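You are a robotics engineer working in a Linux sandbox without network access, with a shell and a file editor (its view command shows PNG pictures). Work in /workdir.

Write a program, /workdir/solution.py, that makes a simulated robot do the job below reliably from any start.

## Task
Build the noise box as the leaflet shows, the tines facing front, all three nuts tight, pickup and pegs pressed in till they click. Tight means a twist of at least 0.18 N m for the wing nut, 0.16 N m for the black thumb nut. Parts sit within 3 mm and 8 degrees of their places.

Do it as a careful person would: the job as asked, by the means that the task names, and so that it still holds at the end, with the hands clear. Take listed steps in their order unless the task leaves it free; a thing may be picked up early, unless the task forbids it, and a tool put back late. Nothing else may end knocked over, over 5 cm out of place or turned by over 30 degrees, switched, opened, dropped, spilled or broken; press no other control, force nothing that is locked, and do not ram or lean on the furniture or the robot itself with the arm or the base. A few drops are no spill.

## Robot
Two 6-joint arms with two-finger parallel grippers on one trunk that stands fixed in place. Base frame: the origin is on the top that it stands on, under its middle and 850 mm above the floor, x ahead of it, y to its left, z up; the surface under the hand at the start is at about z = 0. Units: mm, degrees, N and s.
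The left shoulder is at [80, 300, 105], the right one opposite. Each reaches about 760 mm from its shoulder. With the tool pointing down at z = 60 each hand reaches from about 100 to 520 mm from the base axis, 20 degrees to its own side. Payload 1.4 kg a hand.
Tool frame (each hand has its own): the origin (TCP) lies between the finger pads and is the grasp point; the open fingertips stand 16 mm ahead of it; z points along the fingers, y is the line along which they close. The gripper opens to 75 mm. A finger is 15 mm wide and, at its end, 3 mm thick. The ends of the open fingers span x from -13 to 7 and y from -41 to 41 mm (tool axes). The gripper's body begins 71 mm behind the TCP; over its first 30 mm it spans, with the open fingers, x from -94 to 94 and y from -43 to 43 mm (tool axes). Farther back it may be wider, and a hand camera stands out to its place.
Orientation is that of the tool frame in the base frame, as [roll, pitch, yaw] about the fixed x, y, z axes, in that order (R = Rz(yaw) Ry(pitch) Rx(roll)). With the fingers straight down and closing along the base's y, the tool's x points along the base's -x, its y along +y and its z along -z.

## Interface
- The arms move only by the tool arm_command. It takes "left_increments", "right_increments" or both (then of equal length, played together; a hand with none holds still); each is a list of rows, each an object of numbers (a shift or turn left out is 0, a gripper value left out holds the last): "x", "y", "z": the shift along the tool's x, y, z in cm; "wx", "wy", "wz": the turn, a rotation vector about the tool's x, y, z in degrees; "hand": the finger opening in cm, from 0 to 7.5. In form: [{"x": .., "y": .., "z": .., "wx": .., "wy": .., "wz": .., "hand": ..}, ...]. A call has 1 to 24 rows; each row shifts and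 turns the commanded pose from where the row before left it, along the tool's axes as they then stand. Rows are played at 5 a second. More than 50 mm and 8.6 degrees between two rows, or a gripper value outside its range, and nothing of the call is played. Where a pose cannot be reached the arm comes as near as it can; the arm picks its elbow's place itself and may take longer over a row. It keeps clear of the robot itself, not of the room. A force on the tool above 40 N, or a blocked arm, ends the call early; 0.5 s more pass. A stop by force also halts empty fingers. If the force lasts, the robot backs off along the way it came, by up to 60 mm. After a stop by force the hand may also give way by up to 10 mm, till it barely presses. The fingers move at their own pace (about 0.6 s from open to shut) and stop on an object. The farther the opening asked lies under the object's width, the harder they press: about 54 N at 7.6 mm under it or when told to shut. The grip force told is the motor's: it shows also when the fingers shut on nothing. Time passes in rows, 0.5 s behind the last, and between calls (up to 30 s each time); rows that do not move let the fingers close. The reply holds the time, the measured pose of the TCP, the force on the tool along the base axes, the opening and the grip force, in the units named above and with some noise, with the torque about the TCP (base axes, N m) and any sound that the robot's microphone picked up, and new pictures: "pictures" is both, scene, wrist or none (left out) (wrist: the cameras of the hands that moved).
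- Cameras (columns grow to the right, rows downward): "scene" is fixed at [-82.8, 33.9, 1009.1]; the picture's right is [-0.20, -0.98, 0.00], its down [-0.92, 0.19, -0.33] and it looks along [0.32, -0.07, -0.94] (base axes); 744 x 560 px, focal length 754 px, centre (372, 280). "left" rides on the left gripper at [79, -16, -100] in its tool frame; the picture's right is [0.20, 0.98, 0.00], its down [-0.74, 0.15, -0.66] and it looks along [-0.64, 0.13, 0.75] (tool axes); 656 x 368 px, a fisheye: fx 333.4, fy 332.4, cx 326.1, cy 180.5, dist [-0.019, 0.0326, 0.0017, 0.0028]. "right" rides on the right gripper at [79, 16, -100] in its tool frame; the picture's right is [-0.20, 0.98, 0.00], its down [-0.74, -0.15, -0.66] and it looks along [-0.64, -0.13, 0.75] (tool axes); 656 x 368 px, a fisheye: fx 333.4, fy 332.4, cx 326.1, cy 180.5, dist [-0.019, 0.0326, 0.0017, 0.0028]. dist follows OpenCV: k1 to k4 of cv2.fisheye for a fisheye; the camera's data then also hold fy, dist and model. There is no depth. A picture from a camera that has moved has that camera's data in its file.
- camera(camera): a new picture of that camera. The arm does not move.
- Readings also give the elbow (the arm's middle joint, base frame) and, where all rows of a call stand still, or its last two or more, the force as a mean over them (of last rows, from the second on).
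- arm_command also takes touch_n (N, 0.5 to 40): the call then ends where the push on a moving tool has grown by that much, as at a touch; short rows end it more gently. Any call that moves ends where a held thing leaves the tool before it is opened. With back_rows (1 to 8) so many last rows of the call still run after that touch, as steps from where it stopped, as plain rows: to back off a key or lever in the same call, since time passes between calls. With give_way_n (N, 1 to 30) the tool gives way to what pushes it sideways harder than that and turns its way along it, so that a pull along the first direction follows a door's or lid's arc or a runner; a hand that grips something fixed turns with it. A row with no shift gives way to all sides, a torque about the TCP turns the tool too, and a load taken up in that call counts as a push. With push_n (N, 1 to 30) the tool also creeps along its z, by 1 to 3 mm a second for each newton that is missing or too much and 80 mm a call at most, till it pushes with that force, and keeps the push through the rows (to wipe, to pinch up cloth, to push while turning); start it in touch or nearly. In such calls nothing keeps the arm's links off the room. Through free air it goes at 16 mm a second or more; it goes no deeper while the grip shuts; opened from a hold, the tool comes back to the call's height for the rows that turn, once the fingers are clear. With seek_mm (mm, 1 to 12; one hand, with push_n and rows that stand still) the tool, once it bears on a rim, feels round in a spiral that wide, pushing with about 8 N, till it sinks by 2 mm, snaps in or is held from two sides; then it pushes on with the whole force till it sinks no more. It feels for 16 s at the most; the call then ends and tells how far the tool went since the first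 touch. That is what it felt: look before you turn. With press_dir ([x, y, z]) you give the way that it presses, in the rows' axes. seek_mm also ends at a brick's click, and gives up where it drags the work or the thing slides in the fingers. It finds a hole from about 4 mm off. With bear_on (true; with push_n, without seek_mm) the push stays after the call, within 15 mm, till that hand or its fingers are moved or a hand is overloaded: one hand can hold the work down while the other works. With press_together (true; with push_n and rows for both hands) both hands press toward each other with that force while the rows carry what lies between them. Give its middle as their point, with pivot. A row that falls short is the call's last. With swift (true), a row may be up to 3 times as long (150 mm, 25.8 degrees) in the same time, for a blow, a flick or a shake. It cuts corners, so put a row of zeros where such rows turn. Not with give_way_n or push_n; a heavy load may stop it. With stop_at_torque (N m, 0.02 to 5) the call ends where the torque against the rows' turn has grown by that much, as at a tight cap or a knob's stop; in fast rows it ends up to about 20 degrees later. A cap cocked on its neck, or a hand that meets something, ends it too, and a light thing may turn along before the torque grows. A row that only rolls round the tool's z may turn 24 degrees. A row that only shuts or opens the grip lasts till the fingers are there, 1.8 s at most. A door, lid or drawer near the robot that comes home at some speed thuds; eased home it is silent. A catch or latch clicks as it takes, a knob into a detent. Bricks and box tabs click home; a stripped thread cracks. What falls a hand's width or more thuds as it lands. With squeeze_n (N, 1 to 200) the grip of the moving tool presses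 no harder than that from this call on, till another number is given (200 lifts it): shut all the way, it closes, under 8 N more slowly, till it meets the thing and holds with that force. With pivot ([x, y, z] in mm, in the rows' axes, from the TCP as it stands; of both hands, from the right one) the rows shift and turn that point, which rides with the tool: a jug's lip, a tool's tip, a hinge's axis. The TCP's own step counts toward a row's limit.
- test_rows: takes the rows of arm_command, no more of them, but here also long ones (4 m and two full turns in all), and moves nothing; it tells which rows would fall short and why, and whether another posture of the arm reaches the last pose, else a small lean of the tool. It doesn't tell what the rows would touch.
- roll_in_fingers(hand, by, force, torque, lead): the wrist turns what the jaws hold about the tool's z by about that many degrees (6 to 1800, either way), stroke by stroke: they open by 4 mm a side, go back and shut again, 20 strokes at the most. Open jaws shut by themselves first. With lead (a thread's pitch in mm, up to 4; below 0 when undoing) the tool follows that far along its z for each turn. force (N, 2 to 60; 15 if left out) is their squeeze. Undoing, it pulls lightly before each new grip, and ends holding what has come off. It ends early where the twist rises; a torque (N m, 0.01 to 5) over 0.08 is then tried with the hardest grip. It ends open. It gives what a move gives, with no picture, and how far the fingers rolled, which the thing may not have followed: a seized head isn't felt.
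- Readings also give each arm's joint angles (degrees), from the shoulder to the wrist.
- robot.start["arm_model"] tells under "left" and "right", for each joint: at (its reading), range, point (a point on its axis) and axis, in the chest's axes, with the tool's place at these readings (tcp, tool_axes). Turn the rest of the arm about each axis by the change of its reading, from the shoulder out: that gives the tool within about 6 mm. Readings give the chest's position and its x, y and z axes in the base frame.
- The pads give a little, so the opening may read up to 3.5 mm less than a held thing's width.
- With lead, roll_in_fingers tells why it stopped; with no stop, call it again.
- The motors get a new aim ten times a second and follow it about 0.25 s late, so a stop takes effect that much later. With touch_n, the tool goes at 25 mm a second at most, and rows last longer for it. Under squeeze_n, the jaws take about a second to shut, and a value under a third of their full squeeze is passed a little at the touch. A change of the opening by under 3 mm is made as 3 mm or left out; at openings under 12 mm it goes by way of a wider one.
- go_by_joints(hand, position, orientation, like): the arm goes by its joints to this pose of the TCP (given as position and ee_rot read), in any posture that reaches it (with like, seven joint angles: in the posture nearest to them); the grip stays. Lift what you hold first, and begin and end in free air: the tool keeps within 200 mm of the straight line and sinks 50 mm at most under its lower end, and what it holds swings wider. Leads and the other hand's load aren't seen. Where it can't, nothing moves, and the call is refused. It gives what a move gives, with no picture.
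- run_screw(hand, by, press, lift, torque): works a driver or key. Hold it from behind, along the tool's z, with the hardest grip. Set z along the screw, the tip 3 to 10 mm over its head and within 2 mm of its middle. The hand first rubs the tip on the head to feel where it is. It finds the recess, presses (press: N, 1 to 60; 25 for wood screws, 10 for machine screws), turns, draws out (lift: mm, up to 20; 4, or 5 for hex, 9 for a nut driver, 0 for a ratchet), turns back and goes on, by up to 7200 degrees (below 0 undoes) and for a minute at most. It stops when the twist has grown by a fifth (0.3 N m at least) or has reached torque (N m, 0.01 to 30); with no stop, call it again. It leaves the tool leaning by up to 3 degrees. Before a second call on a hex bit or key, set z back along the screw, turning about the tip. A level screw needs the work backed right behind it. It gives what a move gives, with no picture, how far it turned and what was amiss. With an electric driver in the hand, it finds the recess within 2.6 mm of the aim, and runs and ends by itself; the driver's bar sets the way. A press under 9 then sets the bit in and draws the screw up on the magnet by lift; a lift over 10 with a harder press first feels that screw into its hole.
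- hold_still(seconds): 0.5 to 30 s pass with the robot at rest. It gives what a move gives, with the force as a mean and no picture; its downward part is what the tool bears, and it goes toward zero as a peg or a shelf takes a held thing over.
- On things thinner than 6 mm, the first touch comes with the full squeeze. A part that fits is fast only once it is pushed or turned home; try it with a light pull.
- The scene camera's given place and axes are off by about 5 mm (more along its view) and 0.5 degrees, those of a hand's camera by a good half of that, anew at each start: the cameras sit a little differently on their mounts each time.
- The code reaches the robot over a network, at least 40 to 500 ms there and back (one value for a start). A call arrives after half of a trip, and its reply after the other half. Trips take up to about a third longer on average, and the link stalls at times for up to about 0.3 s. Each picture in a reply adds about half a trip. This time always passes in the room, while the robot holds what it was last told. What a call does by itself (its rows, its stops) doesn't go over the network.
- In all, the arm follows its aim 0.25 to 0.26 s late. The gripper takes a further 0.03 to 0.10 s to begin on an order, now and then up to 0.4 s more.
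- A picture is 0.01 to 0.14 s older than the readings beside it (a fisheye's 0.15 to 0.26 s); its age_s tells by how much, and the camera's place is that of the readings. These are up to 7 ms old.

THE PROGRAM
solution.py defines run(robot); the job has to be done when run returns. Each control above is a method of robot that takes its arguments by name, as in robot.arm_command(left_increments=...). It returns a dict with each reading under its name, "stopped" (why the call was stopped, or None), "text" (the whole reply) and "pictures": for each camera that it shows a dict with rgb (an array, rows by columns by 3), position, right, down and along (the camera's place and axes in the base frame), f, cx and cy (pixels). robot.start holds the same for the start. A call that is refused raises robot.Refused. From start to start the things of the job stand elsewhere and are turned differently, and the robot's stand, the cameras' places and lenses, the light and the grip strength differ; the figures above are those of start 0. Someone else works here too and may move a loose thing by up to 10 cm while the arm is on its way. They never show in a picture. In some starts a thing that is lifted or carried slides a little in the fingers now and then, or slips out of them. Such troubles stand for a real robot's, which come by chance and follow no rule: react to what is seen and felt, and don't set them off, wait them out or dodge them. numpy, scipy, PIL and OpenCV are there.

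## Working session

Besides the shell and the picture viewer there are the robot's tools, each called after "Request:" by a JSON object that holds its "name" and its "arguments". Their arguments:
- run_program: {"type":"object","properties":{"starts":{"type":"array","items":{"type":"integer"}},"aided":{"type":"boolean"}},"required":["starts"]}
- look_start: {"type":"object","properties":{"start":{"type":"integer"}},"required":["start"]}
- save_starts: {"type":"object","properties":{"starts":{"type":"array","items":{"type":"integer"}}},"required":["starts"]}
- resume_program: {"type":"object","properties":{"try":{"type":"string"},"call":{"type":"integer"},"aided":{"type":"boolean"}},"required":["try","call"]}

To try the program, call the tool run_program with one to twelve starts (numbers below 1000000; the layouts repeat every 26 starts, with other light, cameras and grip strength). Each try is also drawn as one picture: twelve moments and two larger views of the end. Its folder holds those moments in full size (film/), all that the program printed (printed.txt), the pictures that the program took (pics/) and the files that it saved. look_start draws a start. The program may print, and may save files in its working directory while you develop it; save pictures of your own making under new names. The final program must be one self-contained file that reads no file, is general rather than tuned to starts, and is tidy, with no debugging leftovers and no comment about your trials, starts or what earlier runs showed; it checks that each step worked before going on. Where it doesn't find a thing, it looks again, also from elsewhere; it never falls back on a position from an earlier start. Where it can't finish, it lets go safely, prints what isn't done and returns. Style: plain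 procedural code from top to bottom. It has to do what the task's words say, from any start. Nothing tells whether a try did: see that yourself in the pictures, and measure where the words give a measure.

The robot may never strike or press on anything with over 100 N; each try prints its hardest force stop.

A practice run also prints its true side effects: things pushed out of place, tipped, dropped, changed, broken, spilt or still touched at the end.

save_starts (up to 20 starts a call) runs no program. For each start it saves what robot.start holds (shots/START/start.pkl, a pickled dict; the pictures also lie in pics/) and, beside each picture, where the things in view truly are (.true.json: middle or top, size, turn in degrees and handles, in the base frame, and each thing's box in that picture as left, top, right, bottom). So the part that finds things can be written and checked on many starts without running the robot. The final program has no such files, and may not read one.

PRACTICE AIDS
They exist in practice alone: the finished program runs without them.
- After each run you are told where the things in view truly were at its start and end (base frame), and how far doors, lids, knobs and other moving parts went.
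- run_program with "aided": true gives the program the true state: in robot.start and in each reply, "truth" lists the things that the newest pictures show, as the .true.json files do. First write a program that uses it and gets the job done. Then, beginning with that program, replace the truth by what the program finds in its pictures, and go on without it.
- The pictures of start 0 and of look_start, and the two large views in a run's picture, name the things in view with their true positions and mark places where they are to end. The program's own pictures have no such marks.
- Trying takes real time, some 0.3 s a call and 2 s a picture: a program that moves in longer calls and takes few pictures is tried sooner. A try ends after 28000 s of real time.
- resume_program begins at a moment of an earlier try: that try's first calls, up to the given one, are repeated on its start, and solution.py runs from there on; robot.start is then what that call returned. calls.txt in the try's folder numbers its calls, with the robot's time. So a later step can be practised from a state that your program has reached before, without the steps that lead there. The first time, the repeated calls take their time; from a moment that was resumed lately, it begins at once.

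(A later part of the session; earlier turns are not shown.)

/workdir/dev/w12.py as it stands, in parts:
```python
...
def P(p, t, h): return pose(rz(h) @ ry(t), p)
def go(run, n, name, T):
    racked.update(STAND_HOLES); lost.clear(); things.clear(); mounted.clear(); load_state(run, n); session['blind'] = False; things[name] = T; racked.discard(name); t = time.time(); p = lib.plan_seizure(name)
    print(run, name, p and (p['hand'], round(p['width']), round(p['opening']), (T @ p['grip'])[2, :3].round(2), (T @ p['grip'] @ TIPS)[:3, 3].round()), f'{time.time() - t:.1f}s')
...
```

```bash
cd /workdir; cat src/h_finding.py src/i_seeing.py
```

```text
# ---------------------------------------------------------------- finding things

def camera_pose(picture):
    return session['scene'] if picture['camera'] == 'scene' else true_camera(picture['camera'])


def in_the_way(picture, name):
    """The shapes that may hide a thing in a picture, with their poses in the camera's frame."""
    view, hand = inverse(camera_pose(picture)), picture['camera']
    blockers = [(SHAPES[other], view @ T) for other, T in layout().items() if other != name]
    if hand in SIDE:
        seat, load = inverse(camera_seat(hand)), arms[hand]['load']
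        blockers.append((gripper_shape(arms[hand]['opening']), seat))
        if load and load['name'] != name:
            blockers.append((SHAPES[load['name']], seat @ load['pose']))
    return blockers


def developed(picture, camera):
    """Prepares a picture, with the table's tint in it; where too little of the table shows, the last one holds."""
    picture = dict(prepare(picture), camera=camera)
    points = place(inverse(camera_pose(picture)), list(itertools.product(range(80, 450, 12), range(-380, 300, 12), [0])))
    points = points[in_frame(picture, project(picture, points)) & (points[:, 2] > 0)]
    for shape, X in in_the_way(picture, None):
        points = points[~hidden(shape['planes'], inverse(X)[:3, 3], place(inverse(X), points), 3)]
    tints = picture['tints'][tuple(project(picture, points).astype(int).T[::-1])]
    tints = tints[length(tints[:, :2] - GREY[:2]) < 0.15]
    if len(tints) > 60:
        session['table', camera] = np.median(tints, 0)
    return dict(picture, table=session.get(('table', camera), GREY))


def snap(camera):
    return developed(session['robot'].camera(camera=camera)['pictures'][camera], camera)


def merit(picture, name, found):
    """How well a fitted shape agrees with a picture, by its edges and its colours, from 0 to 2."""
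    edge = found['edge']
    if found['share'] == 0:
        return 0.0
    return found['share'] + contrast(paint(picture, PAINTS[name]), edge['pixels'][None], edge, 2.5)[0]


def peg_merit(picture, name, found):
    """The merit of a peg, chiefly that of its worse end. A coil has no colour, and is known by its ridges."""
    edge, top = found['edge'], PEG_LENGTHS[name]
    ends = [edge['points'][:, 2] < 24.5, edge['points'][:, 2] > (24.5 if 'spring' in name else top - 17)]
    axis = project(picture, place(found['pose'], np.linspace((0, 0, 26), (0, 0, top - 4), top - 29)))
    if min(end.sum() for end in ends) < 10 or length(axis[-1] - axis[0]) < 0.7 * len(axis):
        return 0.0
    foot, head = ({key: edge[key][end] for key in ('pixels', 'normals', 'painted', 'found')} for end in ends)
    worths = [merit(picture, name, {'edge': end, 'share': end['found'].mean()}) for end in (foot, head)]
    if 'spring' in name:
        ridges = np.abs(np.diff(sample(picture['tints'][..., 2], axis + np.array([(0, 0), (2, 2), (2, -2)])[:, None]), 2))
        worths[1] += min(np.percentile(ridges.mean(0), 25) / 0.035, 0.8)
    return 0.7 * min(worths) + 0.3 * max(worths)


def sight(picture, name, T, span, turn):
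    """Looks for a thing within a span and a turn from pose T. Gives its pose, its merit and how much of it shows."""
    shape, mask, view = SHAPES[name], paint(picture, PAINTS[name]), inverse(camera_pose(picture))
    middle = shape['solids'][0].mean(0)
    pixel, size = length(place(view, T[:3, 3])) / picture['f'], length((shape['points'] - middle) @ T[:2, :3].T).max()
    blockers, grid = in_the_way(picture, name), np.inf
    while grid > 1.5 * pixel:
        grid = max(span / 9, 1.5 * pixel)
        step = min(np.degrees(2.5 * grid / size), 20)
        turns = np.arange(-int(turn / step), int(turn / step) + 1) * step
        starts = [view @ pose(rz(angle) @ T[:3, :3], place(T, middle)) @ shift(*-middle) for angle in turns]
        T = inverse(view) @ scan(picture, shape, starts, view[:3, :2].T, span, blockers if len(starts) < 8 else (), mask)
        span, turn = 2 * grid, min(turn, step)
    lean = 4 if lies(T) and name in SOCKETS else 0.5
    axes = block_diag(T[:3, :3], T[:3, :3]).T * (3, 3, 2.5, lean, lean, 3 if turn else 0.1)
    found = fit(picture, shape, view @ T, axes @ axes.T, blockers, (4, 2.5, 2))
    seen = inverse(view) @ found['pose']
    eye, direction = inverse(view)[:3, 3], place(seen, middle) - inverse(view)[:3, 3]
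    T = pose(rz(gap(T, seen)[5]) @ T[:3, :3], T[:3, 3])
    T[:3, 3] += eye + direction * (place(T, middle)[2] - eye[2]) / direction[2] - place(T, middle)
    return T, (peg_merit if name in SOCKETS else merit)(picture, name, found), found['edge']['shown']


def blobs(picture, colour):
    """The patches of a colour in a picture: their directions in the base frame, and their solid angles."""
    mask = cv2.morphologyEx((paint(picture, (colour,)) > 0.5).astype(np.uint8), cv2.MORPH_OPEN, np.ones((2, 2)))
    _, _, stats, middles = cv2.connectedComponentsWithStats(mask)
    return zip(rays(picture, middles[1:]) @ camera_pose(picture)[:3, :3].T, stats[1:, 4] / picture['f'] ** 2)


def over(name, point, margin=0):
    """Whether a point is over the box or the stand."""
    half = SHAPES[name]['solids'][0].max(0)[:2]
    return name in layout() and (np.abs(place(inverse(layout()[name]), point)[:2]) < half + margin).all()


def rests(name):
    """The poses in which a thing may rest over the origin, each with the height of its ground."""
    if name in ('box', 'stand'):
        return [(shift(0, 0, BOX_TOP * (name == 'box')), 0)]
    turns = [np.eye(3)] * (name not in SOCKETS) + FALLS.get(name, []) * (name in fallen)
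    return [(pose(R, (0, 0, ground - (SHAPES[name]['points'] @ R[2]).min())), ground)
            for R in turns for ground in (0, STAND_TOP, BOX_TOP)]


def candidates(picture, name):
    """Poses, on the table, the stand or the box, at which a thing would cover a patch of its colour."""
    camera, corners, colour = camera_pose(picture), SHAPES[name]['solids'][0], PAINTS[name][0]
    taken = [place(T, solid.mean(0)) - camera[:3, 3] for other, T in layout().items() for solid in SHAPES[other]['solids']
             if other != name and other in SEATS and colour in PAINTS[other]]
    taken += [seat_pose('pickup', 7)[:3, 3] - camera[:3, 3]] if 'wing' in name else []
    poses = [things['stand'] @ shift(*STAND_HOLES[name], 6)] if name in SOCKETS and 'stand' in things else []
    for (direction, solid_angle), (rest, ground) in itertools.product(blobs(picture, colour), rests(name)):
        middle = place(rest, corners.mean(0))
        spot = camera[:3, 3] + direction * (middle[2] - camera[2, 3]) / min(direction[2], -0.2)
        if direction[2] > -0.2 or not ((115 if abs(spot[1]) > 170 else 20) < spot[0] < 640 and -450 < spot[1] < 350):
            continue
        if {0: name in SEATS and spot[2] < BOX_TOP and over('box', spot), STAND_TOP: not over('stand', spot, 30 * (name in SOCKETS)),
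                BOX_TOP: not over('box', spot, 20 * (name in SOCKETS))}[ground]:
            continue
        T = shift(*(spot - middle)) @ rest
        area = cv2.contourArea(cv2.convexHull(project(picture, place(inverse(camera) @ T, corners)).astype(np.float32)))
        if 0.25 < solid_angle * picture['f'] ** 2 / (area + 1) < (3.5 if 'wing' in name else 1.6) and area > 20:
            poses += [T] if all(length(np.cross(direction, other)) > 8 for other in taken) else []
    return poses


def shaded(picture):
    """The picture with its brightness measured against the shade around each pixel."""
    levels = np.clip((picture['tints'][..., 2] - picture['table'][2]) * 100 + 100, 40, 100).astype(np.uint8)
    return dict(picture, paints={}, table=picture['table'] + (cv2.medianBlur(levels, 61)[..., None] / 100 - 1) * (0, 0, 1))


def best_sighting(picture, name):
    """The pose at which a picture most likely shows a thing, and its merit. One that is cut off is no more than a hint."""
    size, sightings, best = length(SHAPES[name]['points'][:, :2]).max(), [], (None, 0)
    for view in [picture] + ([shaded(picture)] if PAINTS[name][0] in ('white', 'black') else []):
        for T in candidates(view, name):
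            if outline(view, SHAPES[name], inverse(camera_pose(view)) @ T, in_the_way(view, name))['shown'] > 0.3:
                turn = 180 if T[2, 2] > -0.9 and lies(T) else PERIODS.get(name, 0) / 2
                sightings.append(sight(view, name, T, 3 + 0.4 * size, turn))
    for T, worth, shown in sightings:
        outdone = any(other > worth + 0.3 and length(X[:3, 3] - T[:3, 3]) < size for X, other, _ in sightings)
        if outdone or shown < (0.4 if name == 'box' else 0.65):
            worth = min(worth / 2, 0.75)
        if worth > best[1]:
            best = T, worth
    return best


def find_box(picture):
    """Takes note of the box, with its sockets and bolts the right way round; tells whether it shows."""
    T, worth = best_sighting(picture, 'box')
    if worth > 0.8:
        both = [sight(picture, 'box', T @ pose(rz(turn)), 4, 1) for turn in (0, 180)]
        set_landmark('box', max(both, key=lambda found: found[1] - 0.03 * found[0][1, 0])[0], (9, 9, 0.01, 0.01, 0.01, 1.5))
    return worth > 0.8


def find_leaflet(picture):
    """The leaflet leans against the wall ahead."""
    found = [sight(picture, 'leaflet', pose(rz(-90), (500, y, 0)), 80, 5) for y in (-150, 0, 150)]
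    things['leaflet'] = max(found, key=lambda found: found[1])[0]


def alike(name, T):
    """Of the poses in which a thing looks as it does at T, the one that is turned least from the last one known."""
    last = things.get(name, lost.get(name))
    if last is None or lies(T) or lies(last):
        return T
    turn = yaw_of(T) - yaw_of(last)
    return T @ pose(rz(wrap(turn, PERIODS.get(name, 1e-3)) - turn))


def note_stand(picture, T):
    """Takes note of the stand and its pegs, whose heads tell which way round it is."""
    def heads_seen(S):
        heads = {name: place(inverse(camera_pose(picture)) @ S, (*STAND_HOLES[name], PEG_LENGTHS[name] - 2)) for name in racked}
        return sum(sample(paint(picture, PAINTS[name][:1]), project(picture, head[None, None]))[0, 0]
                   for name, head in heads.items() if 'peg' in name)
    lead = heads_seen(T) - heads_seen(T @ pose(rz(180)))
    if abs(lead) > 1.5 or 'stand' in (*things, *lost):
        things['stand'] = T @ pose(rz(180)) if lead < -1.5 else T
        things.update({name: things['stand'] @ shift(*STAND_HOLES[name], 6) for name in racked})


def note_part(name, T):
    things[name] = alike(name, T)
    (racked.add if name in SOCKETS and not lies(T) else racked.discard)(name)


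def on_axis(name, T):
    """Whether a part at pose T is right over its seat, or on it."""
    return name in SEATS and not lies(T) and length(T[:2, 3] - seat_pose(name)[:2, 3]) < 5


def loose_things():
    held = [arm['load']['name'] for arm in arms.values() if arm['load']]
    return [name for name in ('stand', *SEATS) if name not in (*mounted, *(racked - fallen), *held)
            and not (name in things and (lies(things[name]) or on_axis(name, things[name])))]


def stays(picture, name, T, worth):
    """Whether a thing that was sighted at T is more likely where it was believed to be."""
    off = length(T[:3, 3] - things[name][:3, 3])
    if off < 25 and length(T[:3, 3] - camera_pose(picture)[:3, 3]) > 380:
        return True
    X, other, _ = sight(picture, name, things[name], 6, 3) if off > 12 else (T, 0, 0)
    return other > worth - 0.3 and length(X[:3, 3] - T[:3, 3]) > 12


def notice(picture):
    """Takes note of the leaflet and of the loose things that stand clearly in a hand's picture."""
    T, worth, shown = sight(picture, 'leaflet', things['leaflet'], 30, 3)
    if worth > 1.3 and shown > 0.3 and camera_pose(picture)[2, 3] > 200 and length(gap(T, things['leaflet'])[:3]) < 45:
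        things['leaflet'] = T
    for name in sorted(loose_things(), key=lambda name: name in things):
        T, worth = best_sighting(picture, name)
        if worth > 1.4 and not lies(T) and not (name in things and stays(picture, name, T, worth)):
            if name == 'stand':
                note_stand(picture, alike(name, T))
            else:
                note_part(name, T)


# ---------------------------------------------------------------- measuring with the hands' cameras

def convinces(picture, name, found):
    if name == 'box':
        return found['share'] > 0.6
    return found['share'] > 0.65 or found['share'] > 0.45 and merit(picture, name, found) > 0.9


def see_fingers(picture):
    """Learns from the fingers' edges how the camera sits on the hand."""
    hand = picture['camera']
    shape, seat = finger_edges(arms[hand]['opening']), SLOT[hand][10:16]

    def predict(mean):
        return inverse(camera_seat(hand, mean))
    X, H = slopes(predict, belief['mean'], seat)
    X = scan(picture, shape, [shift(0, 0, depth) @ X for depth in (-8, -4, 0, 4, 8)], X[:3, :2].T, 6)
    found = fit(picture, shape, X, H @ belief['cov'] @ H.T + np.diag([1, 1, 1, 0.1, 0.1, 0.1]) ** 2)
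    if found['share'] > 0.6:
        learn(predict, seat, found)
    return found['share'] > 0.6


def see(picture, name):
    """Finds the box, or the part that is the landmark, near where it is expected, and learns from it.

    Gives the share of its edges that were found: 0 if it is not there, None if too little of it would show."""
    hand, slot = picture['camera'], 'box' if name == 'box' else 'part'
    shape, blockers, indices = SHAPES[name], in_the_way(picture, name), np.r_[SLOT[hand], SLOT[slot]]

    def predict(mean):
        return inverse(true_camera(hand, mean)) @ landmark(slot, mean)
    X, H = slopes(predict, belief['mean'], indices)
    doubt = H @ belief['cov'] @ H.T
    spread, reaches = np.sqrt(np.diag(doubt)), (6, 4, 2.5, 2)
    unsure = spread[:3].max() > 1.5
    if len(outline(picture, shape, X, blockers)['points']) < (20 if slot == 'part' else 110 if unsure else 60):
        return None
    if unsure or slot == 'part':
        turns = np.arange(-2, 3) * spread[5] if spread[5] > 1 else [0]
        depths = (0, -15, 15) if spread[2] > 6 and slot == 'box' else [0]
        leans = np.arange(-3, 4) * 3.5 if spread[3:5].max() > 3 and slot == 'part' else [0]
        X = scan(picture, shape, [X @ twist(np.r_[0, 0, step]) for step in itertools.product(depths, leans, leans, turns)],
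                 true_camera(hand)[:2, :3], min(3 * spread[:2].max() + 3, 60), blockers, paint(picture, PAINTS[name]))
        reaches = (12, 9) + reaches if spread[:3].max() > 3 and slot == 'box' else reaches
    found = fit(picture, shape, X, 4 * doubt + np.diag([0.5, 0.5, 0.5, 0.2, 0.2, 0.2]) ** 2, blockers, reaches)
    if not convinces(picture, name, found):
        return 0
    error = np.diag((0.1, 0.1, 0.15, 0.05, 0.05, 0.05)) ** 2
    if slot == 'part':
        size = length(shape['points'] - shape['points'].mean(0)).mean()
        error = doubt_about(shift(*GRIPS[name][0]), (0.15, 0.15, 0.15, 40 / size, 40 / size, 0.5))
        depth = (inverse(X)[:3, 3] - GRIPS[name][0]) * 0.3 / size
        error[:3, :3] += np.outer(depth, depth)
    found['information'] = np.linalg.solve(np.eye(6) + found['information'] @ error, found['information'])
    learn(predict, indices, found)
    return found['share']


def box_may_slide(spread):
    k = SLOT['box']
    belief['cov'][k, k] += np.square([spread, spread, 0, 0, 0, spread / 3])


def see_box(picture):
    """Keeps track of the box, also if it has slid."""
    seen, cov = see(picture, 'box'), belief['cov'].copy()
    for spread in (3, 12):
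        if seen == 0:
            box_may_slide(spread)
            seen = see(picture, 'box')
    if not seen:
        belief['cov'] = cov
    return seen


def news(found, other):
    """How many of the edge points that were found for one pose lie off the outline of another."""
    return (cdist(found['edge']['pixels'][found['edge']['found']], other['edge']['pixels']).min(1, initial=9) > 2.5).sum()


def see_load(picture, spread):
    """Finds the held part anew. It is off by this spread (tool axes, at the fingertips), or more if it has slid."""
    load, seat = arms[picture['camera']]['load'], camera_seat(picture['camera'])
    name, tips = load['name'], inverse(load['pose']) @ TIPS
    shape, blockers, X = SHAPES[name], in_the_way(picture, name), inverse(seat) @ load['pose']
    found = fit(picture, shape, X, doubt_about(tips, spread), blockers)
    starts = [X @ tips @ pose(ry(turn)) @ inverse(tips) for turn in range(-24, 25, 3)]
    start = scan(picture, shape, starts, seat[[0, 2], :3], 12, blockers, paint(picture, PAINTS[name]))
    slid = fit(picture, shape, start, doubt_about(tips, (1.5, 0.3, 1.5, 1, 4, 1)), blockers)
    strain = np.abs(untwist(inverse(X @ tips) @ found['pose'] @ tips) / spread).max()
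    doubtful = strain > 5 or found['share'] < 0.8 * load['share']
    gain = ((slid['edge']['found'] - 1 / 3).sum() - (found['edge']['found'] - 1 / 3).sum()) / max(len(found['edge']['found']), 20)
    better = (doubtful and gain > 0.02 or name in SOCKETS and gain > (0.1 if 'peg' in name else 0.2)
              or gain > -0.03 and merit(picture, name, slid) > merit(picture, name, found) + 0.5)
    if better and ('sleeve' not in name or news(slid, found) >= news(found, slid)):
        found = slid
    if found['share'] < 0.33 or merit(picture, name, found) < (0.9 if found['share'] < 0.45 else 0.5):
        return False
    load.update(pose=seat @ found['pose'], share=max(found['share'], 0.95 * load['share']))
    return True


def see_mounted(picture, name, height, turn):
    """Finds a part on its bolt or in its hole anew; it may be off by that height and turn."""
    box, shape, blockers = inverse(camera_pose(picture)) @ landmark('box'), SHAPES[name], in_the_way(picture, name)
    turns = np.arange(-int(turn / 4), int(turn / 4) + 1) * 4
    leans = (0, -3, 3, -6, 6) if name in SOCKETS and name not in clicked else (0,)
    starts = [box @ mounted[name] @ twist(np.r_[0, 0, step]) for step in itertools.product(range(-height, height + 1), leans, leans, turns)]
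    start = scan(picture, shape, starts, box[:3, :2].T, 0, blockers, paint(picture, PAINTS[name]))
    doubt = np.diag([0.2, 0.2, 1, 0.4 * len(leans), 0.4 * len(leans), min(turn, 3) + 0.01]) ** 2
    found, other = (fit(picture, shape, X, doubt, blockers, (4, 2.5, 2)) for X in (box @ mounted[name], start))
    if other['share'] + merit(picture, name, other) / 2 > found['share'] + merit(picture, name, found) / 2 + 0.05:
        found = other
    X = upright_on_seat(name, inverse(box) @ found['pose'])
    if not convinces(picture, name, found) or X[2, 3] < SEATS[name][2] - 4:
        return False
    mounted[name] = X
    return True


def upright_on_seat(name, X):
    return pose(rz(yaw_of(X)), (*SEATS[name][:2], X[2, 3]))
```

```bash
cd /workdir; cat dev/exp15.py dev/exp12.py dev/w12.py dev/lg.sh; cat src/f_motion.py
```

```text
"""the job without screwing, with parts let fall on their way"""
from dbg import *
import os, re
def make(chance=0.6, only=None, seed=0, last=None):
  def run(robot):
    start = int(re.findall(r'\d+', os.getcwd())[-1]); rng = np.random.default_rng(start + seed)
    R = hook(robot); lib.ATTEMPTS = 5; S = {'armed': False, 'want': None}
    lib.screw_down = lambda hand, name: lib.back_off(hand)
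    p0 = lib.play
    def play_(hand, aims, opening=None, **o):
        load = arms[hand]['load']
        if not (S['armed'] and load and len(aims) > 6): return p0(hand, aims, opening, **o)
        S.update(armed=False, want=None)
        k = int(rng.uniform(0.15, 0.75) * (len(aims) - 4)); rows, last = [], arms[hand]['aim']
        if k > 14: p0(hand, aims[:k - 8]); aims = aims[k - 8:]; k = 8; last = arms[hand]['aim']
        for i, q in enumerate(aims[:k + 3]):
            s = untwist(inverse(link_poses(hand, last)[-1]) @ link_poses(hand, q)[-1]) / (10, 10, 10, 1, 1, 1); last = q
            f = min(1, 4.9 / (length(s[:3]) + 1e-9), 8.5 / (length(s[3:]) + 1e-9))
            rows.append(dict(zip(('x', 'y', 'z', 'wx', 'wy', 'wz'), (s * f).tolist())))
        rows[k]['hand'] = min(arms[hand]['opening'] + 7, 75) / 10
        lib.note(R.arm_command(**{hand + '_increments': rows})); lib.resume(hand); S['fell'] = hand
        log('SLIP', load['name'], fmt(true_tool(hand)[:3, 3]))
        return False
    lib.play = play_
    h0 = lib.holds
    lib.holds = lambda hand: h0(hand) and S.get('fell') != hand
    l0, t0, r0 = lib.lift, lib.thread_on, lib.recover
    def lift_(hand):
        S['armed'] = S['want'] == 'lift'; l0(hand)
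    def thread_(hand):
        S['armed'] = bool(S['want']); t0(hand)
    def recover_(name, count):
        r0(name, count)
        if S.pop('fell', None):
            S['truth'] = [(t['centre'], t.get('tilt')) for t in truth_now(R) if TN.get(t['name'], t['name']) in name]
            log('FELL', S['truth']); save('fell ' + name)
    lib.lift, lib.thread_on, lib.recover = lift_, thread_, recover_
    begin(R); lib.attempt('survey'); out = []
    import io, contextlib
    for name in SEATS:
        drop = rng.random() < chance and (only is None or name in only); S.update(want=('lift' if rng.random() < 0.2 else 'way') if drop else None, truth=None)
        save('before ' + name); n0 = R.n; buf = io.StringIO()
        try:
            with contextlib.redirect_stdout(buf): ok = lib.attempt(name)
        except Exception: traceback.print_exc(file=sys.stdout); break
        said = [l.split(': ', 1)[1].replace('the ' + name, '') for l in buf.getvalue().strip().split('\n') if ': ' in l]
        if drop or said: print(name, 'OK' if ok else 'FAILED', f'{n0}+{R.n - n0}', re.sub(r'\.\d+| ', '', str(S['truth'])) if drop else 'nodrop', '|'.join(said[1 if drop else 0:]))
        if not ok and name in ('bridge', 'comb') or name == last: break
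  return run
from dbg import *
import builtins
def run(robot):
    R = hook(robot); lib.ATTEMPTS = 4
    a0 = lib.attempt
    def attempt_(name):
        if name != 'survey': save('before ' + name)
        return a0(name)
    lib.attempt = attempt_
    try: lib.run(R)
    except Exception: traceback.print_exc(file=sys.stdout)
    print('calls', R.n, 'time', session['reply']['time_s'])
from w1 import *
import time
def P(p, t, h): return pose(rz(h) @ ry(t), p)
def go(run, n, name, T):
    racked.update(STAND_HOLES); lost.clear(); things.clear(); mounted.clear(); load_state(run, n); session['blind'] = False; things[name] = T; racked.discard(name); t = time.time(); p = lib.plan_seizure(name)
    print(run, name, p and (p['hand'], round(p['width']), round(p['opening']), (T @ p['grip'])[2, :3].round(2), (T @ p['grip'] @ TIPS)[:3, 3].round()), f'{time.time() - t:.1f}s')
if __name__ == '__main__':
    go('038_start171', 123, 'left wing nut', pose(rz(44 + 90) @ rx(90), (395, 21, 6.9)))
    go('038_start167', 319, 'black sleeve', P((198, -183, 0), 0, 0))
#!/bin/bash
# lg.sh run from to [all]
awk -v a=$2 -v b=$3 '{n=substr($1,2)+0} n>=a && n<=b' /workdir/runs/$1/log.txt | if [ -z "$4" ]; then grep -v "see box 0\.[0-9]\|notice $"; else cat; fi | sed 's/  */ /g; s/ [0-9]*s\]/]/; s/ open [0-9.]* F/ F/; s/True/T/; s/-0\.0/0/g; s/\b0\.0\b/0/g' | cut -c1-150
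# ---------------------------------------------------------------- moving

# The joints stick. A joint rests quietly when its aim lies REST from it; it trails its aim by DRAG while it moves
# (the shoulder by more, with its load); and a pulse of one row moves it by PULSE_GAIN times what the pulse has beyond its threshold.
REST = np.array([0, -0.08, -0.22, 0, 0, 0])
DRAG = np.array([0.55, 0.7, 1.1, 1.4, 1.15, 1.05])
THRESHOLD = np.array([0.24, 0.3, 0.7, 0.7, 0.52, 0.45])
PULSE_GAIN = np.array([0.33, 0.55, 0.48, 0.41, 0.34, 0.4])
STEP_GAIN = np.array([0.75, 0.87, 0.79, 0.56, 0.66, 0.57])
SOFTNESS = np.degrees(1 / np.array([80, 80, 80, 10, 10, 10])) + np.r_[0, ARM_MEAN[6:10], 0]
SCATTER = np.array([0.12, 0.18, 0.25, 0.14, 0.08, 0.12])


def resume(hand):
    """Sets the arm's aim to where the arm is, when it is not known after a call that ended early."""
    q, robot = np.clip(arms[hand]['q'] + REST, JOINT_LOW + 1, JOINT_HIGH - 1), session['robot']
    T = link_poses(hand, q)[-1]
    try:
        note(robot.go_by_joints(hand=hand, position=T[:3, 3].tolist(),
                                orientation=Rotation.from_matrix(T[:3, :3]).as_euler('xyz', degrees=True).tolist()))
        arms[hand]['aim'] = q
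    except robot.Refused:
        arms[hand]['aim'] = arms[hand]['q']


def play(hand, aims, opening=None, **options):
    """Sends the arm's aim through a list of joint angles, one row each. False if that was cut short."""
    rows, last = [], arms[hand]['aim']
    for aim in np.clip(aims, JOINT_LOW + 0.5, JOINT_HIGH - 0.5):
        step = untwist(inverse(link_poses(hand, last)[-1]) @ link_poses(hand, aim)[-1])
        parts = int(max(length(step[:3]) / 45, length(step[3:]) / 8)) + 1
        poses = [link_poses(hand, q)[-1] for q in np.linspace(last, aim, parts + 1)]
        for A, B in zip(poses, poses[1:]):
            step = untwist(inverse(A) @ B) / (10, 10, 10, 1, 1, 1)
            rows.append(dict(zip(('x', 'y', 'z', 'wx', 'wy', 'wz'), step.tolist())))
        last = aim
    if opening is not None:
        rows[0]['hand'] = float(np.clip(opening, 0, 75)) / 10
    for part in np.array_split(rows, np.ceil(len(rows) / 24)):
        reply = note(session['robot'].arm_command(**{hand + '_increments': list(part)}, **options))
        if reply['stopped'] or 'out of reach' in reply['text']:
            resume(hand)
            return False
    arms[hand]['aim'] = last
    return True


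def follow(hand, corners, speed=150, **options):
    """Moves through a list of joint angles at an even pace (mm/s), leading each joint by its drag."""
    if not corners or any(q is None for q in corners):
        return False
    path = np.array([arms[hand]['q'], *corners])
    tips = np.array([link_poses(hand, q)[-1][:3, 3] for q in path])
    moves = np.diff(path, axis=0)
    spans = np.maximum(length(np.diff(tips, axis=0)), 4.5 * np.abs(moves).max(1)) + 1e-6
    marks = np.r_[0, np.cumsum(spans)]
    count = int(marks[-1] / (speed * 0.2)) + 3
    progress = np.cumsum(np.minimum(np.minimum(np.arange(count) + 1, np.arange(count, 0, -1)), 3))
    stops = progress / progress[-1] * marks[-1]
    aims = np.stack([np.interp(stops, marks, column) for column in path.T], 1) + REST
    ahead = np.stack([np.interp(stops, marks, column) - np.interp(stops - 25, marks, column) for column in path.T], 1)
    drag = DRAG + (0, 0.09 * abs(gravity_torques(hand, path[-1])[1]), 0, 0, 0, 0)
    led = aims + drag * np.clip(ahead / 0.5, -1, 1)
    return play(hand, [*led, led[-1], led[-1], aims[-1], aims[-1]], **options)


def glide(hand, T, speed=60):
    """Moves the tool straight to pose T."""
    A = true_tool(hand)
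    step = gap(A, T)
    parts = int(max(length(step[:3]) / 15, length(step[3:]) / 10)) + 1
    return follow(hand, [joints_for(hand, pose(twist(step * k / parts)[:3, :3] @ A[:3, :3], A[:3, 3] + step[:3] * k / parts))
                         for k in range(1, parts + 1)], speed)


def nudge(hand, wish):
    """Moves the joints by small amounts, with pulses, and learns from it how hard each one sticks."""
    arm = arms[hand]
    start, sign = arm['q'], np.sign(wish)
    wish = wish + np.where(sign == 0, 0, arm['slack'] + sign * BACKLASH)
    side = (sign > 0).astype(int), np.arange(6)
    threshold = THRESHOLD + arm['stick'][side]
    threshold[1] += 0.12 * abs(gravity_torques(hand, start)[1])
    pulse = sign * (threshold + (1 - STEP_GAIN) * np.minimum(np.abs(wish), 1.5)) / PULSE_GAIN
    aims, links = [start + REST], link_poses(hand, start)
    sinking = -jacobian(hand, links, links[6, :3, 3])[2] * wish
    for group in sorted(((1, 1, 0, 0, 1, 0), (0, 0, 1, 0, 0, 0), (0, 0, 0, 1, 0, 1)), key=sinking.dot):
        if (sign * group).any():
            aims += [aims[-1] + (wish + pulse) * group, aims[-1] + wish * group]
    play(hand, aims + aims[-1:])
    short = sign * (wish - (arm['q'] - start))
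    arm['stick'][side] = np.clip(arm['stick'][side] + 0.5 * np.clip(short, -0.3, 0.3), -0.35, 0.6)


def miss(hand, T, point):
    """How far a point of the tool, and the tool's turn, are from where they would be at pose T."""
    return gap(true_tool(hand) @ shift(*point), T @ shift(*point))


def size_of(error):
    return max(length(error[:2]), abs(error[2]), np.abs(error[3:]).max() / 1.5)


def settle(hand, T, tolerance, point=(0, 0, 0), tries=10):
    """Nudges the tool to pose T, till a point of it is within the tolerance (shifts and turns, base axes)."""
    for count in range(tries):
        error = miss(hand, T, point) / tolerance
        if size_of(error) < 1 + 0.06 * count:
            return True
        links = link_poses(hand, arms[hand]['q'])
        J = jacobian(hand, links, place(links[6], point)) / np.array(tolerance)[:, None]
        best, wish = np.inf, None
        for chosen in itertools.product((0, 1), repeat=6):
            K = J * chosen
            step = np.linalg.solve(K.T @ K + 0.01 * np.eye(6), K.T @ error)
            cost = np.sum((error - K @ step) ** 2) + np.sum((K * SCATTER) ** 2) * (0.6 if count else 0.2)
            if any(chosen) and cost < best:
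                best, wish = cost, step
        if np.abs(wish).max() > 2.5:
            follow(hand, [arms[hand]['q'] + wish], 40)
        else:
            nudge(hand, wish)
    return False


def shoulder_step(hand, q, depth):
    """The change of the joints that lowers the tool by that much, with the shoulder alone."""
    links = link_poses(hand, q)
    return np.array([0, -depth / jacobian(hand, links, links[6, :3, 3])[2, 1], 0, 0, 0, 0])


def dip(hand, depth):
    """Lowers the tool slowly on a sure track: all joints but the shoulder stay stuck."""
    start, step = arms[hand]['q'] + REST, shoulder_step(hand, arms[hand]['q'], depth)
    lead = np.sign(step) * (0.4 + 0.16 * abs(gravity_torques(hand, start)[1]))
    return play(hand, [start + lead + step * share for share in (*np.linspace(0, 1, int(abs(depth) / 2) + 2), 1, 1)])


def bear_down(hand, T, point, force):
    """Pushes straight down with a point of the tool, and eases off. Each joint is led by its give, so that the tool stays at T."""
    q = joints_for(hand, T)
    if q is None:
        return False
    links = link_poses(hand, q)
    torques = -np.degrees(jacobian(hand, links, place(links[6], point))[2]) * force / 1000
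    shares = (0, 0.2, 0.4, 0.55, 0.7, 0.8, 0.9, 1, 1, 1, 1, 0.8, 0.6, 0.4, 0.2, 0, 0)
    return play(hand, [q + REST + share * torques * SOFTNESS for share in shares])


def set_fingers(hand, opening):
    if abs(opening - arms[hand]['opening']) > 1:
        play(hand, [arms[hand]['aim']] * 3, opening)
    return arms[hand]['opening']
```

```bash
cd /workdir/dev; export OMP_NUM_THREADS=1; cat > /tmp/t.py <<'E'
from w12 import *
go('038_start168', 606, 'green peg', P((137,221.7,25.9),102,-48))
go('038_start170', 521, 'red peg', P((194.9,279.3,31.1),116,38))
go('038_start171', 1633, 'blue peg', P((209,180,31.4),103,-94))
go('038_start172', 1222, 'red peg', P((194.7,232,34.2),119,135))
E
PYTHONPATH=.:$PYTHONPATH python3 /tmp/t.py; cat ../src/c_parts.py | head -120
```

```text
038_start168 green peg ('right', 22, 48, array([-0.31, -0.  , -0.95]), array([190., 163.,   5.])) 5.3s
038_start170 red peg ('left', 13, 39, array([-0.  , -0.34, -0.94]), array([207., 289.,  26.])) 4.4s
038_start171 blue peg ('left', 20, 46, array([-0., -0., -1.]), array([207., 164.,  22.])) 5.5s
038_start172 red peg ('left', 26, 52, array([ 0.31,  0.33, -0.89]), array([185., 242.,  31.])) 13.1s
# ---------------------------------------------------------------- the kit and the room

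# The box's frame lies on its top, with x to the right and y to the back. A part's frame lies under its middle.
BOX_TOP, STAND_TOP, STUD_TIP, POST_TIP = 43.0, 18.0, 27.5, 67.0
STUDS, POST, RECESS = ((-98, -12), (-38, -12)), (86, -28), (14, -30)
SOCKETS = {'red peg': -108, 'yellow peg': -74, 'green peg': -40, 'blue peg': -6, 'short spring': 52, 'long spring': 100}
SOCKET_ROW = 54
PEG_LENGTHS = {'red peg': 58, 'yellow peg': 74, 'green peg': 90, 'blue peg': 106, 'short spring': 60, 'long spring': 88}
STAND_HOLES = {'red peg': (-22, -44), 'green peg': (22, -44), 'blue peg': (-22, 0), 'short spring': (22, 0),
               'long spring': (-22, 44), 'yellow peg': (22, 44)}
TIPS = shift(1, 0, 16)
WING = ((7, 0.5), (15.6, 8.3), (15.9, 14), (13.1, 16.6), (9.3, 15.5), (5.7, 8.5))


def box_shape():
    bolts = [turned([(2.9, 0), (2.9, tip - 2.8), (1.7, tip)], *spot, 16)
             for spot, tip in zip((*STUDS, POST), (STUD_TIP, STUD_TIP, POST_TIP))]
    marks = [circle(x, SOCKET_ROW, 0, radius) for x in SOCKETS.values() for radius in ((5.6, 2.8), (6.6, 3.85))[x > 0]]
    return make_shape([block(-130, 130, -80, 80, -15, 0), block(-129.7, 129.7, -79.7, 79.7, -40, -15), *bolts],
                      [circle(*RECESS, 0, 17.17), *marks], step=1.0)


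def round_shape(profile, hole, marks=(), count=32):
    rings = [(hole, profile[-1][1]), *marks]
    return make_shape([turned(profile, count=count)], [circle(0, 0, z, radius) for radius, z in rings],
                      [circle(0, 0, 0, hole)] * (profile[0][0] < 12))


def sleeve_shape(top):
    return round_shape([(6.6, 0), (7.1, 0.6), (7.1, top - 0.6), (6.6, top)], 3.1, [(6.6, top)])


def bar_shape(width, height, extras=()):
    return make_shape([block(-43.8, 43.8, -width / 2, width / 2, 0, height), *extras],
                      *([circle(x, 0, z, 3.35) for x in (-30, 30)] for z in (height, 0)))


def wing_nut_shape():
    wings = [np.array([(side * x, y, z) for x, z in WING for y in (-1.5, 1.5)]) for side in (1, -1)]
    return make_shape([turned([(6.9, 0), (6.6, 8.7)]), *wings], [circle(0, 0, 8.7, 3.1)], [circle(0, 0, 0, 3.1)])


def peg_shape(name):
    top = PEG_LENGTHS[name]
    if 'spring' in name:
        return make_shape([turned([(8.5, 12), (8.5, 19), (7.6, 22.5)]), turned([(3.5, 0), (3.5, 12)])],
                          bare=[turned([(7.85, 21), (7.85, top)])], borders=[circle(0, 0, 22, 8)])
    return make_shape([turned([(5.9, top - 15.7), (7.5, top - 14), (7.5, top - 2), (5.3, top + 0.2)]),
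                       turned([(6.5, 12), (6.5, 22.7), (3.3, 25)]), turned([(2.5, 0), (2.5, 12)], count=12)],
                      bare=[turned([(1.5, 25), (1.5, top - 15.7)], count=12)])


def finger_edges(opening):
    edge = np.array([(7.1, 22.9, -47.85), (7.35, 7.4, -11.4), (6.9, 2.8, 16), (6.9, 0, 16), (-4.9, 0, 15.9),
                     (-23.7, 0.4, -5.85), (-46.3, 2.1, -30.85)])
    return make_shape([], under=[(edge + (0, opening / 2, 0)) * (1, side, 1) for side in (1, -1)])


@functools.lru_cache(maxsize=20)
def gripper_shape(opening):
    knuckle = [(7.4, 0, -11), (7.4, 7.4, -11), (-28, 0, -11), (-28, 6, -11)]
    tip = [(7, 0, 16), (-5, 0, 16), (7, 3, 16), (-5, 3, 16)]
    root = [(7.4, 0, -71), (7.4, 26, -55), (7.4, 26, -71), (-85, 0, -71), (-85, 20, -71)]
    fingers = [(np.array(knuckle + end) + (0, opening / 2, 0)) * (1, side, 1) for end in (tip, root) for side in (1, -1)]
    return make_shape([*fingers, block(-94, -5, -60, 60, -101, -68)], step=50)


SHAPES = {
    'box': box_shape(),
    'stand': make_shape([block(-44, 44, -66, 66, 0, STAND_TOP)], step=1.0),
    'leaflet': make_shape([np.array([(x, y, z) for x in (-210, 210) for y, z in ((0, 0), (148.5, 257), (297, 0))])], step=2.0),
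    'bridge': bar_shape(19.6, 9.5),
    'comb': bar_shape(17.7, 8.8, [block(14 * k - 39.1, 14 * k - 30.9, 5 * k - 57.1, -8.8, 7.7, 8) for k in range(6)]),
    'left wing nut': wing_nut_shape(),
    'right wing nut': wing_nut_shape(),
    'pickup': round_shape([(16.8, 0), (17, 18.7), (15, 20.8)], 15),
    'black sleeve': sleeve_shape(30),
    'large bell': round_shape([(28, 0), (28, 8.2), (26.9, 13), (23.7, 18.5), (17.1, 22.5), (7, 24.1)], 3.3, count=48),
    'white sleeve': sleeve_shape(22),
    'small bell': round_shape([(22, 0), (22, 8.9), (19.7, 12), (15.6, 16), (12.4, 18.5), (6.8, 20)], 3.3, [(22, 8.9)], 48),
    'thumb nut': round_shape([(11.7, 0), (11.7, 9.9)], 3.1),
    **{name: peg_shape(name) for name in PEG_LENGTHS},
}

# The colours of each thing; the first one is that of its first solid.
PAINTS = {
    'box': ('wood', 'walnut'), 'stand': ('wood', 'walnut'), 'leaflet': ('white', 'wood'), 'bridge': ('walnut',),
    'comb': ('red', 'white'), 'left wing nut': ('brass',), 'right wing nut': ('brass',), 'pickup': ('orange',),
    'black sleeve': ('black',), 'large bell': ('brass',), 'white sleeve': ('white',), 'small bell': ('brass',),
    'thumb nut': ('black',), 'short spring': ('brass', 'orange'), 'long spring': ('brass', 'orange'),
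    **{colour + ' peg': (colour, 'brass') for colour in ('red', 'yellow', 'green', 'blue')},
}

# After what turn about its upright axis a thing looks the same again; those not named are round.
PERIODS = {'box': 360, 'stand': 180, 'leaflet': 360, 'bridge': 180, 'comb': 360, 'left wing nut': 180, 'right wing nut': 180}

# By what turns from upright a part may come to rest when it falls. A peg may also lean on something.
FALLS = {
    'bridge': [rx(90)], 'comb': [ry(180)], 'left wing nut': [ry(180), rx(90)], 'right wing nut': [ry(180), rx(90)],
    'pickup': [ry(180), ry(90)], 'black sleeve': [ry(90)], 'large bell': [ry(180)], 'white sleeve': [ry(90)],
    'small bell': [ry(180)], 'thumb nut': [ry(90)],
    **{name: [ry(90 + slope) for slope in (0, 12, -12, 24, -24, -40)] for name in SOCKETS},
}

# Where a fallen part can be taken (x and z in its own frame), and how wide it is there.
WAISTS = {
    'bridge': [(x, 4.75, 9.5) for x in (0, -18, 18)], 'comb': [(x, 2, 17.7) for x in (-34, 34)],
    'left wing nut': [(0, 11, 31.6)], 'right wing nut': [(0, 11, 31.6)], 'pickup': [(0, 8, 33.8)],
    'black sleeve': [(0, 15, 14)], 'large bell': [(0, 4, 56)], 'white sleeve': [(0, 11, 14)], 'small bell': [(0, 4, 44)],
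    'thumb nut': [(0, 5, 23.6)],
    **{name: [(0, top - 9, 15), (0, 17, 13)] for name, top in PEG_LENGTHS.items() if 'peg' in name},
    **{name: [(0, z, 16) for z in range(top - 10, 15, -16)] for name, top in PEG_LENGTHS.items() if 'spring' in name},
}

# Along which of its own axes the fingers close on a fallen part that is not round.
ACROSS = {'bridge': 2, 'comb': 1, 'left wing nut': 0, 'right wing nut': 0}

# The parts whose two ends are alike.
REVERSIBLE = ('bridge', 'black sleeve', 'white sleeve', 'thumb nut')
```

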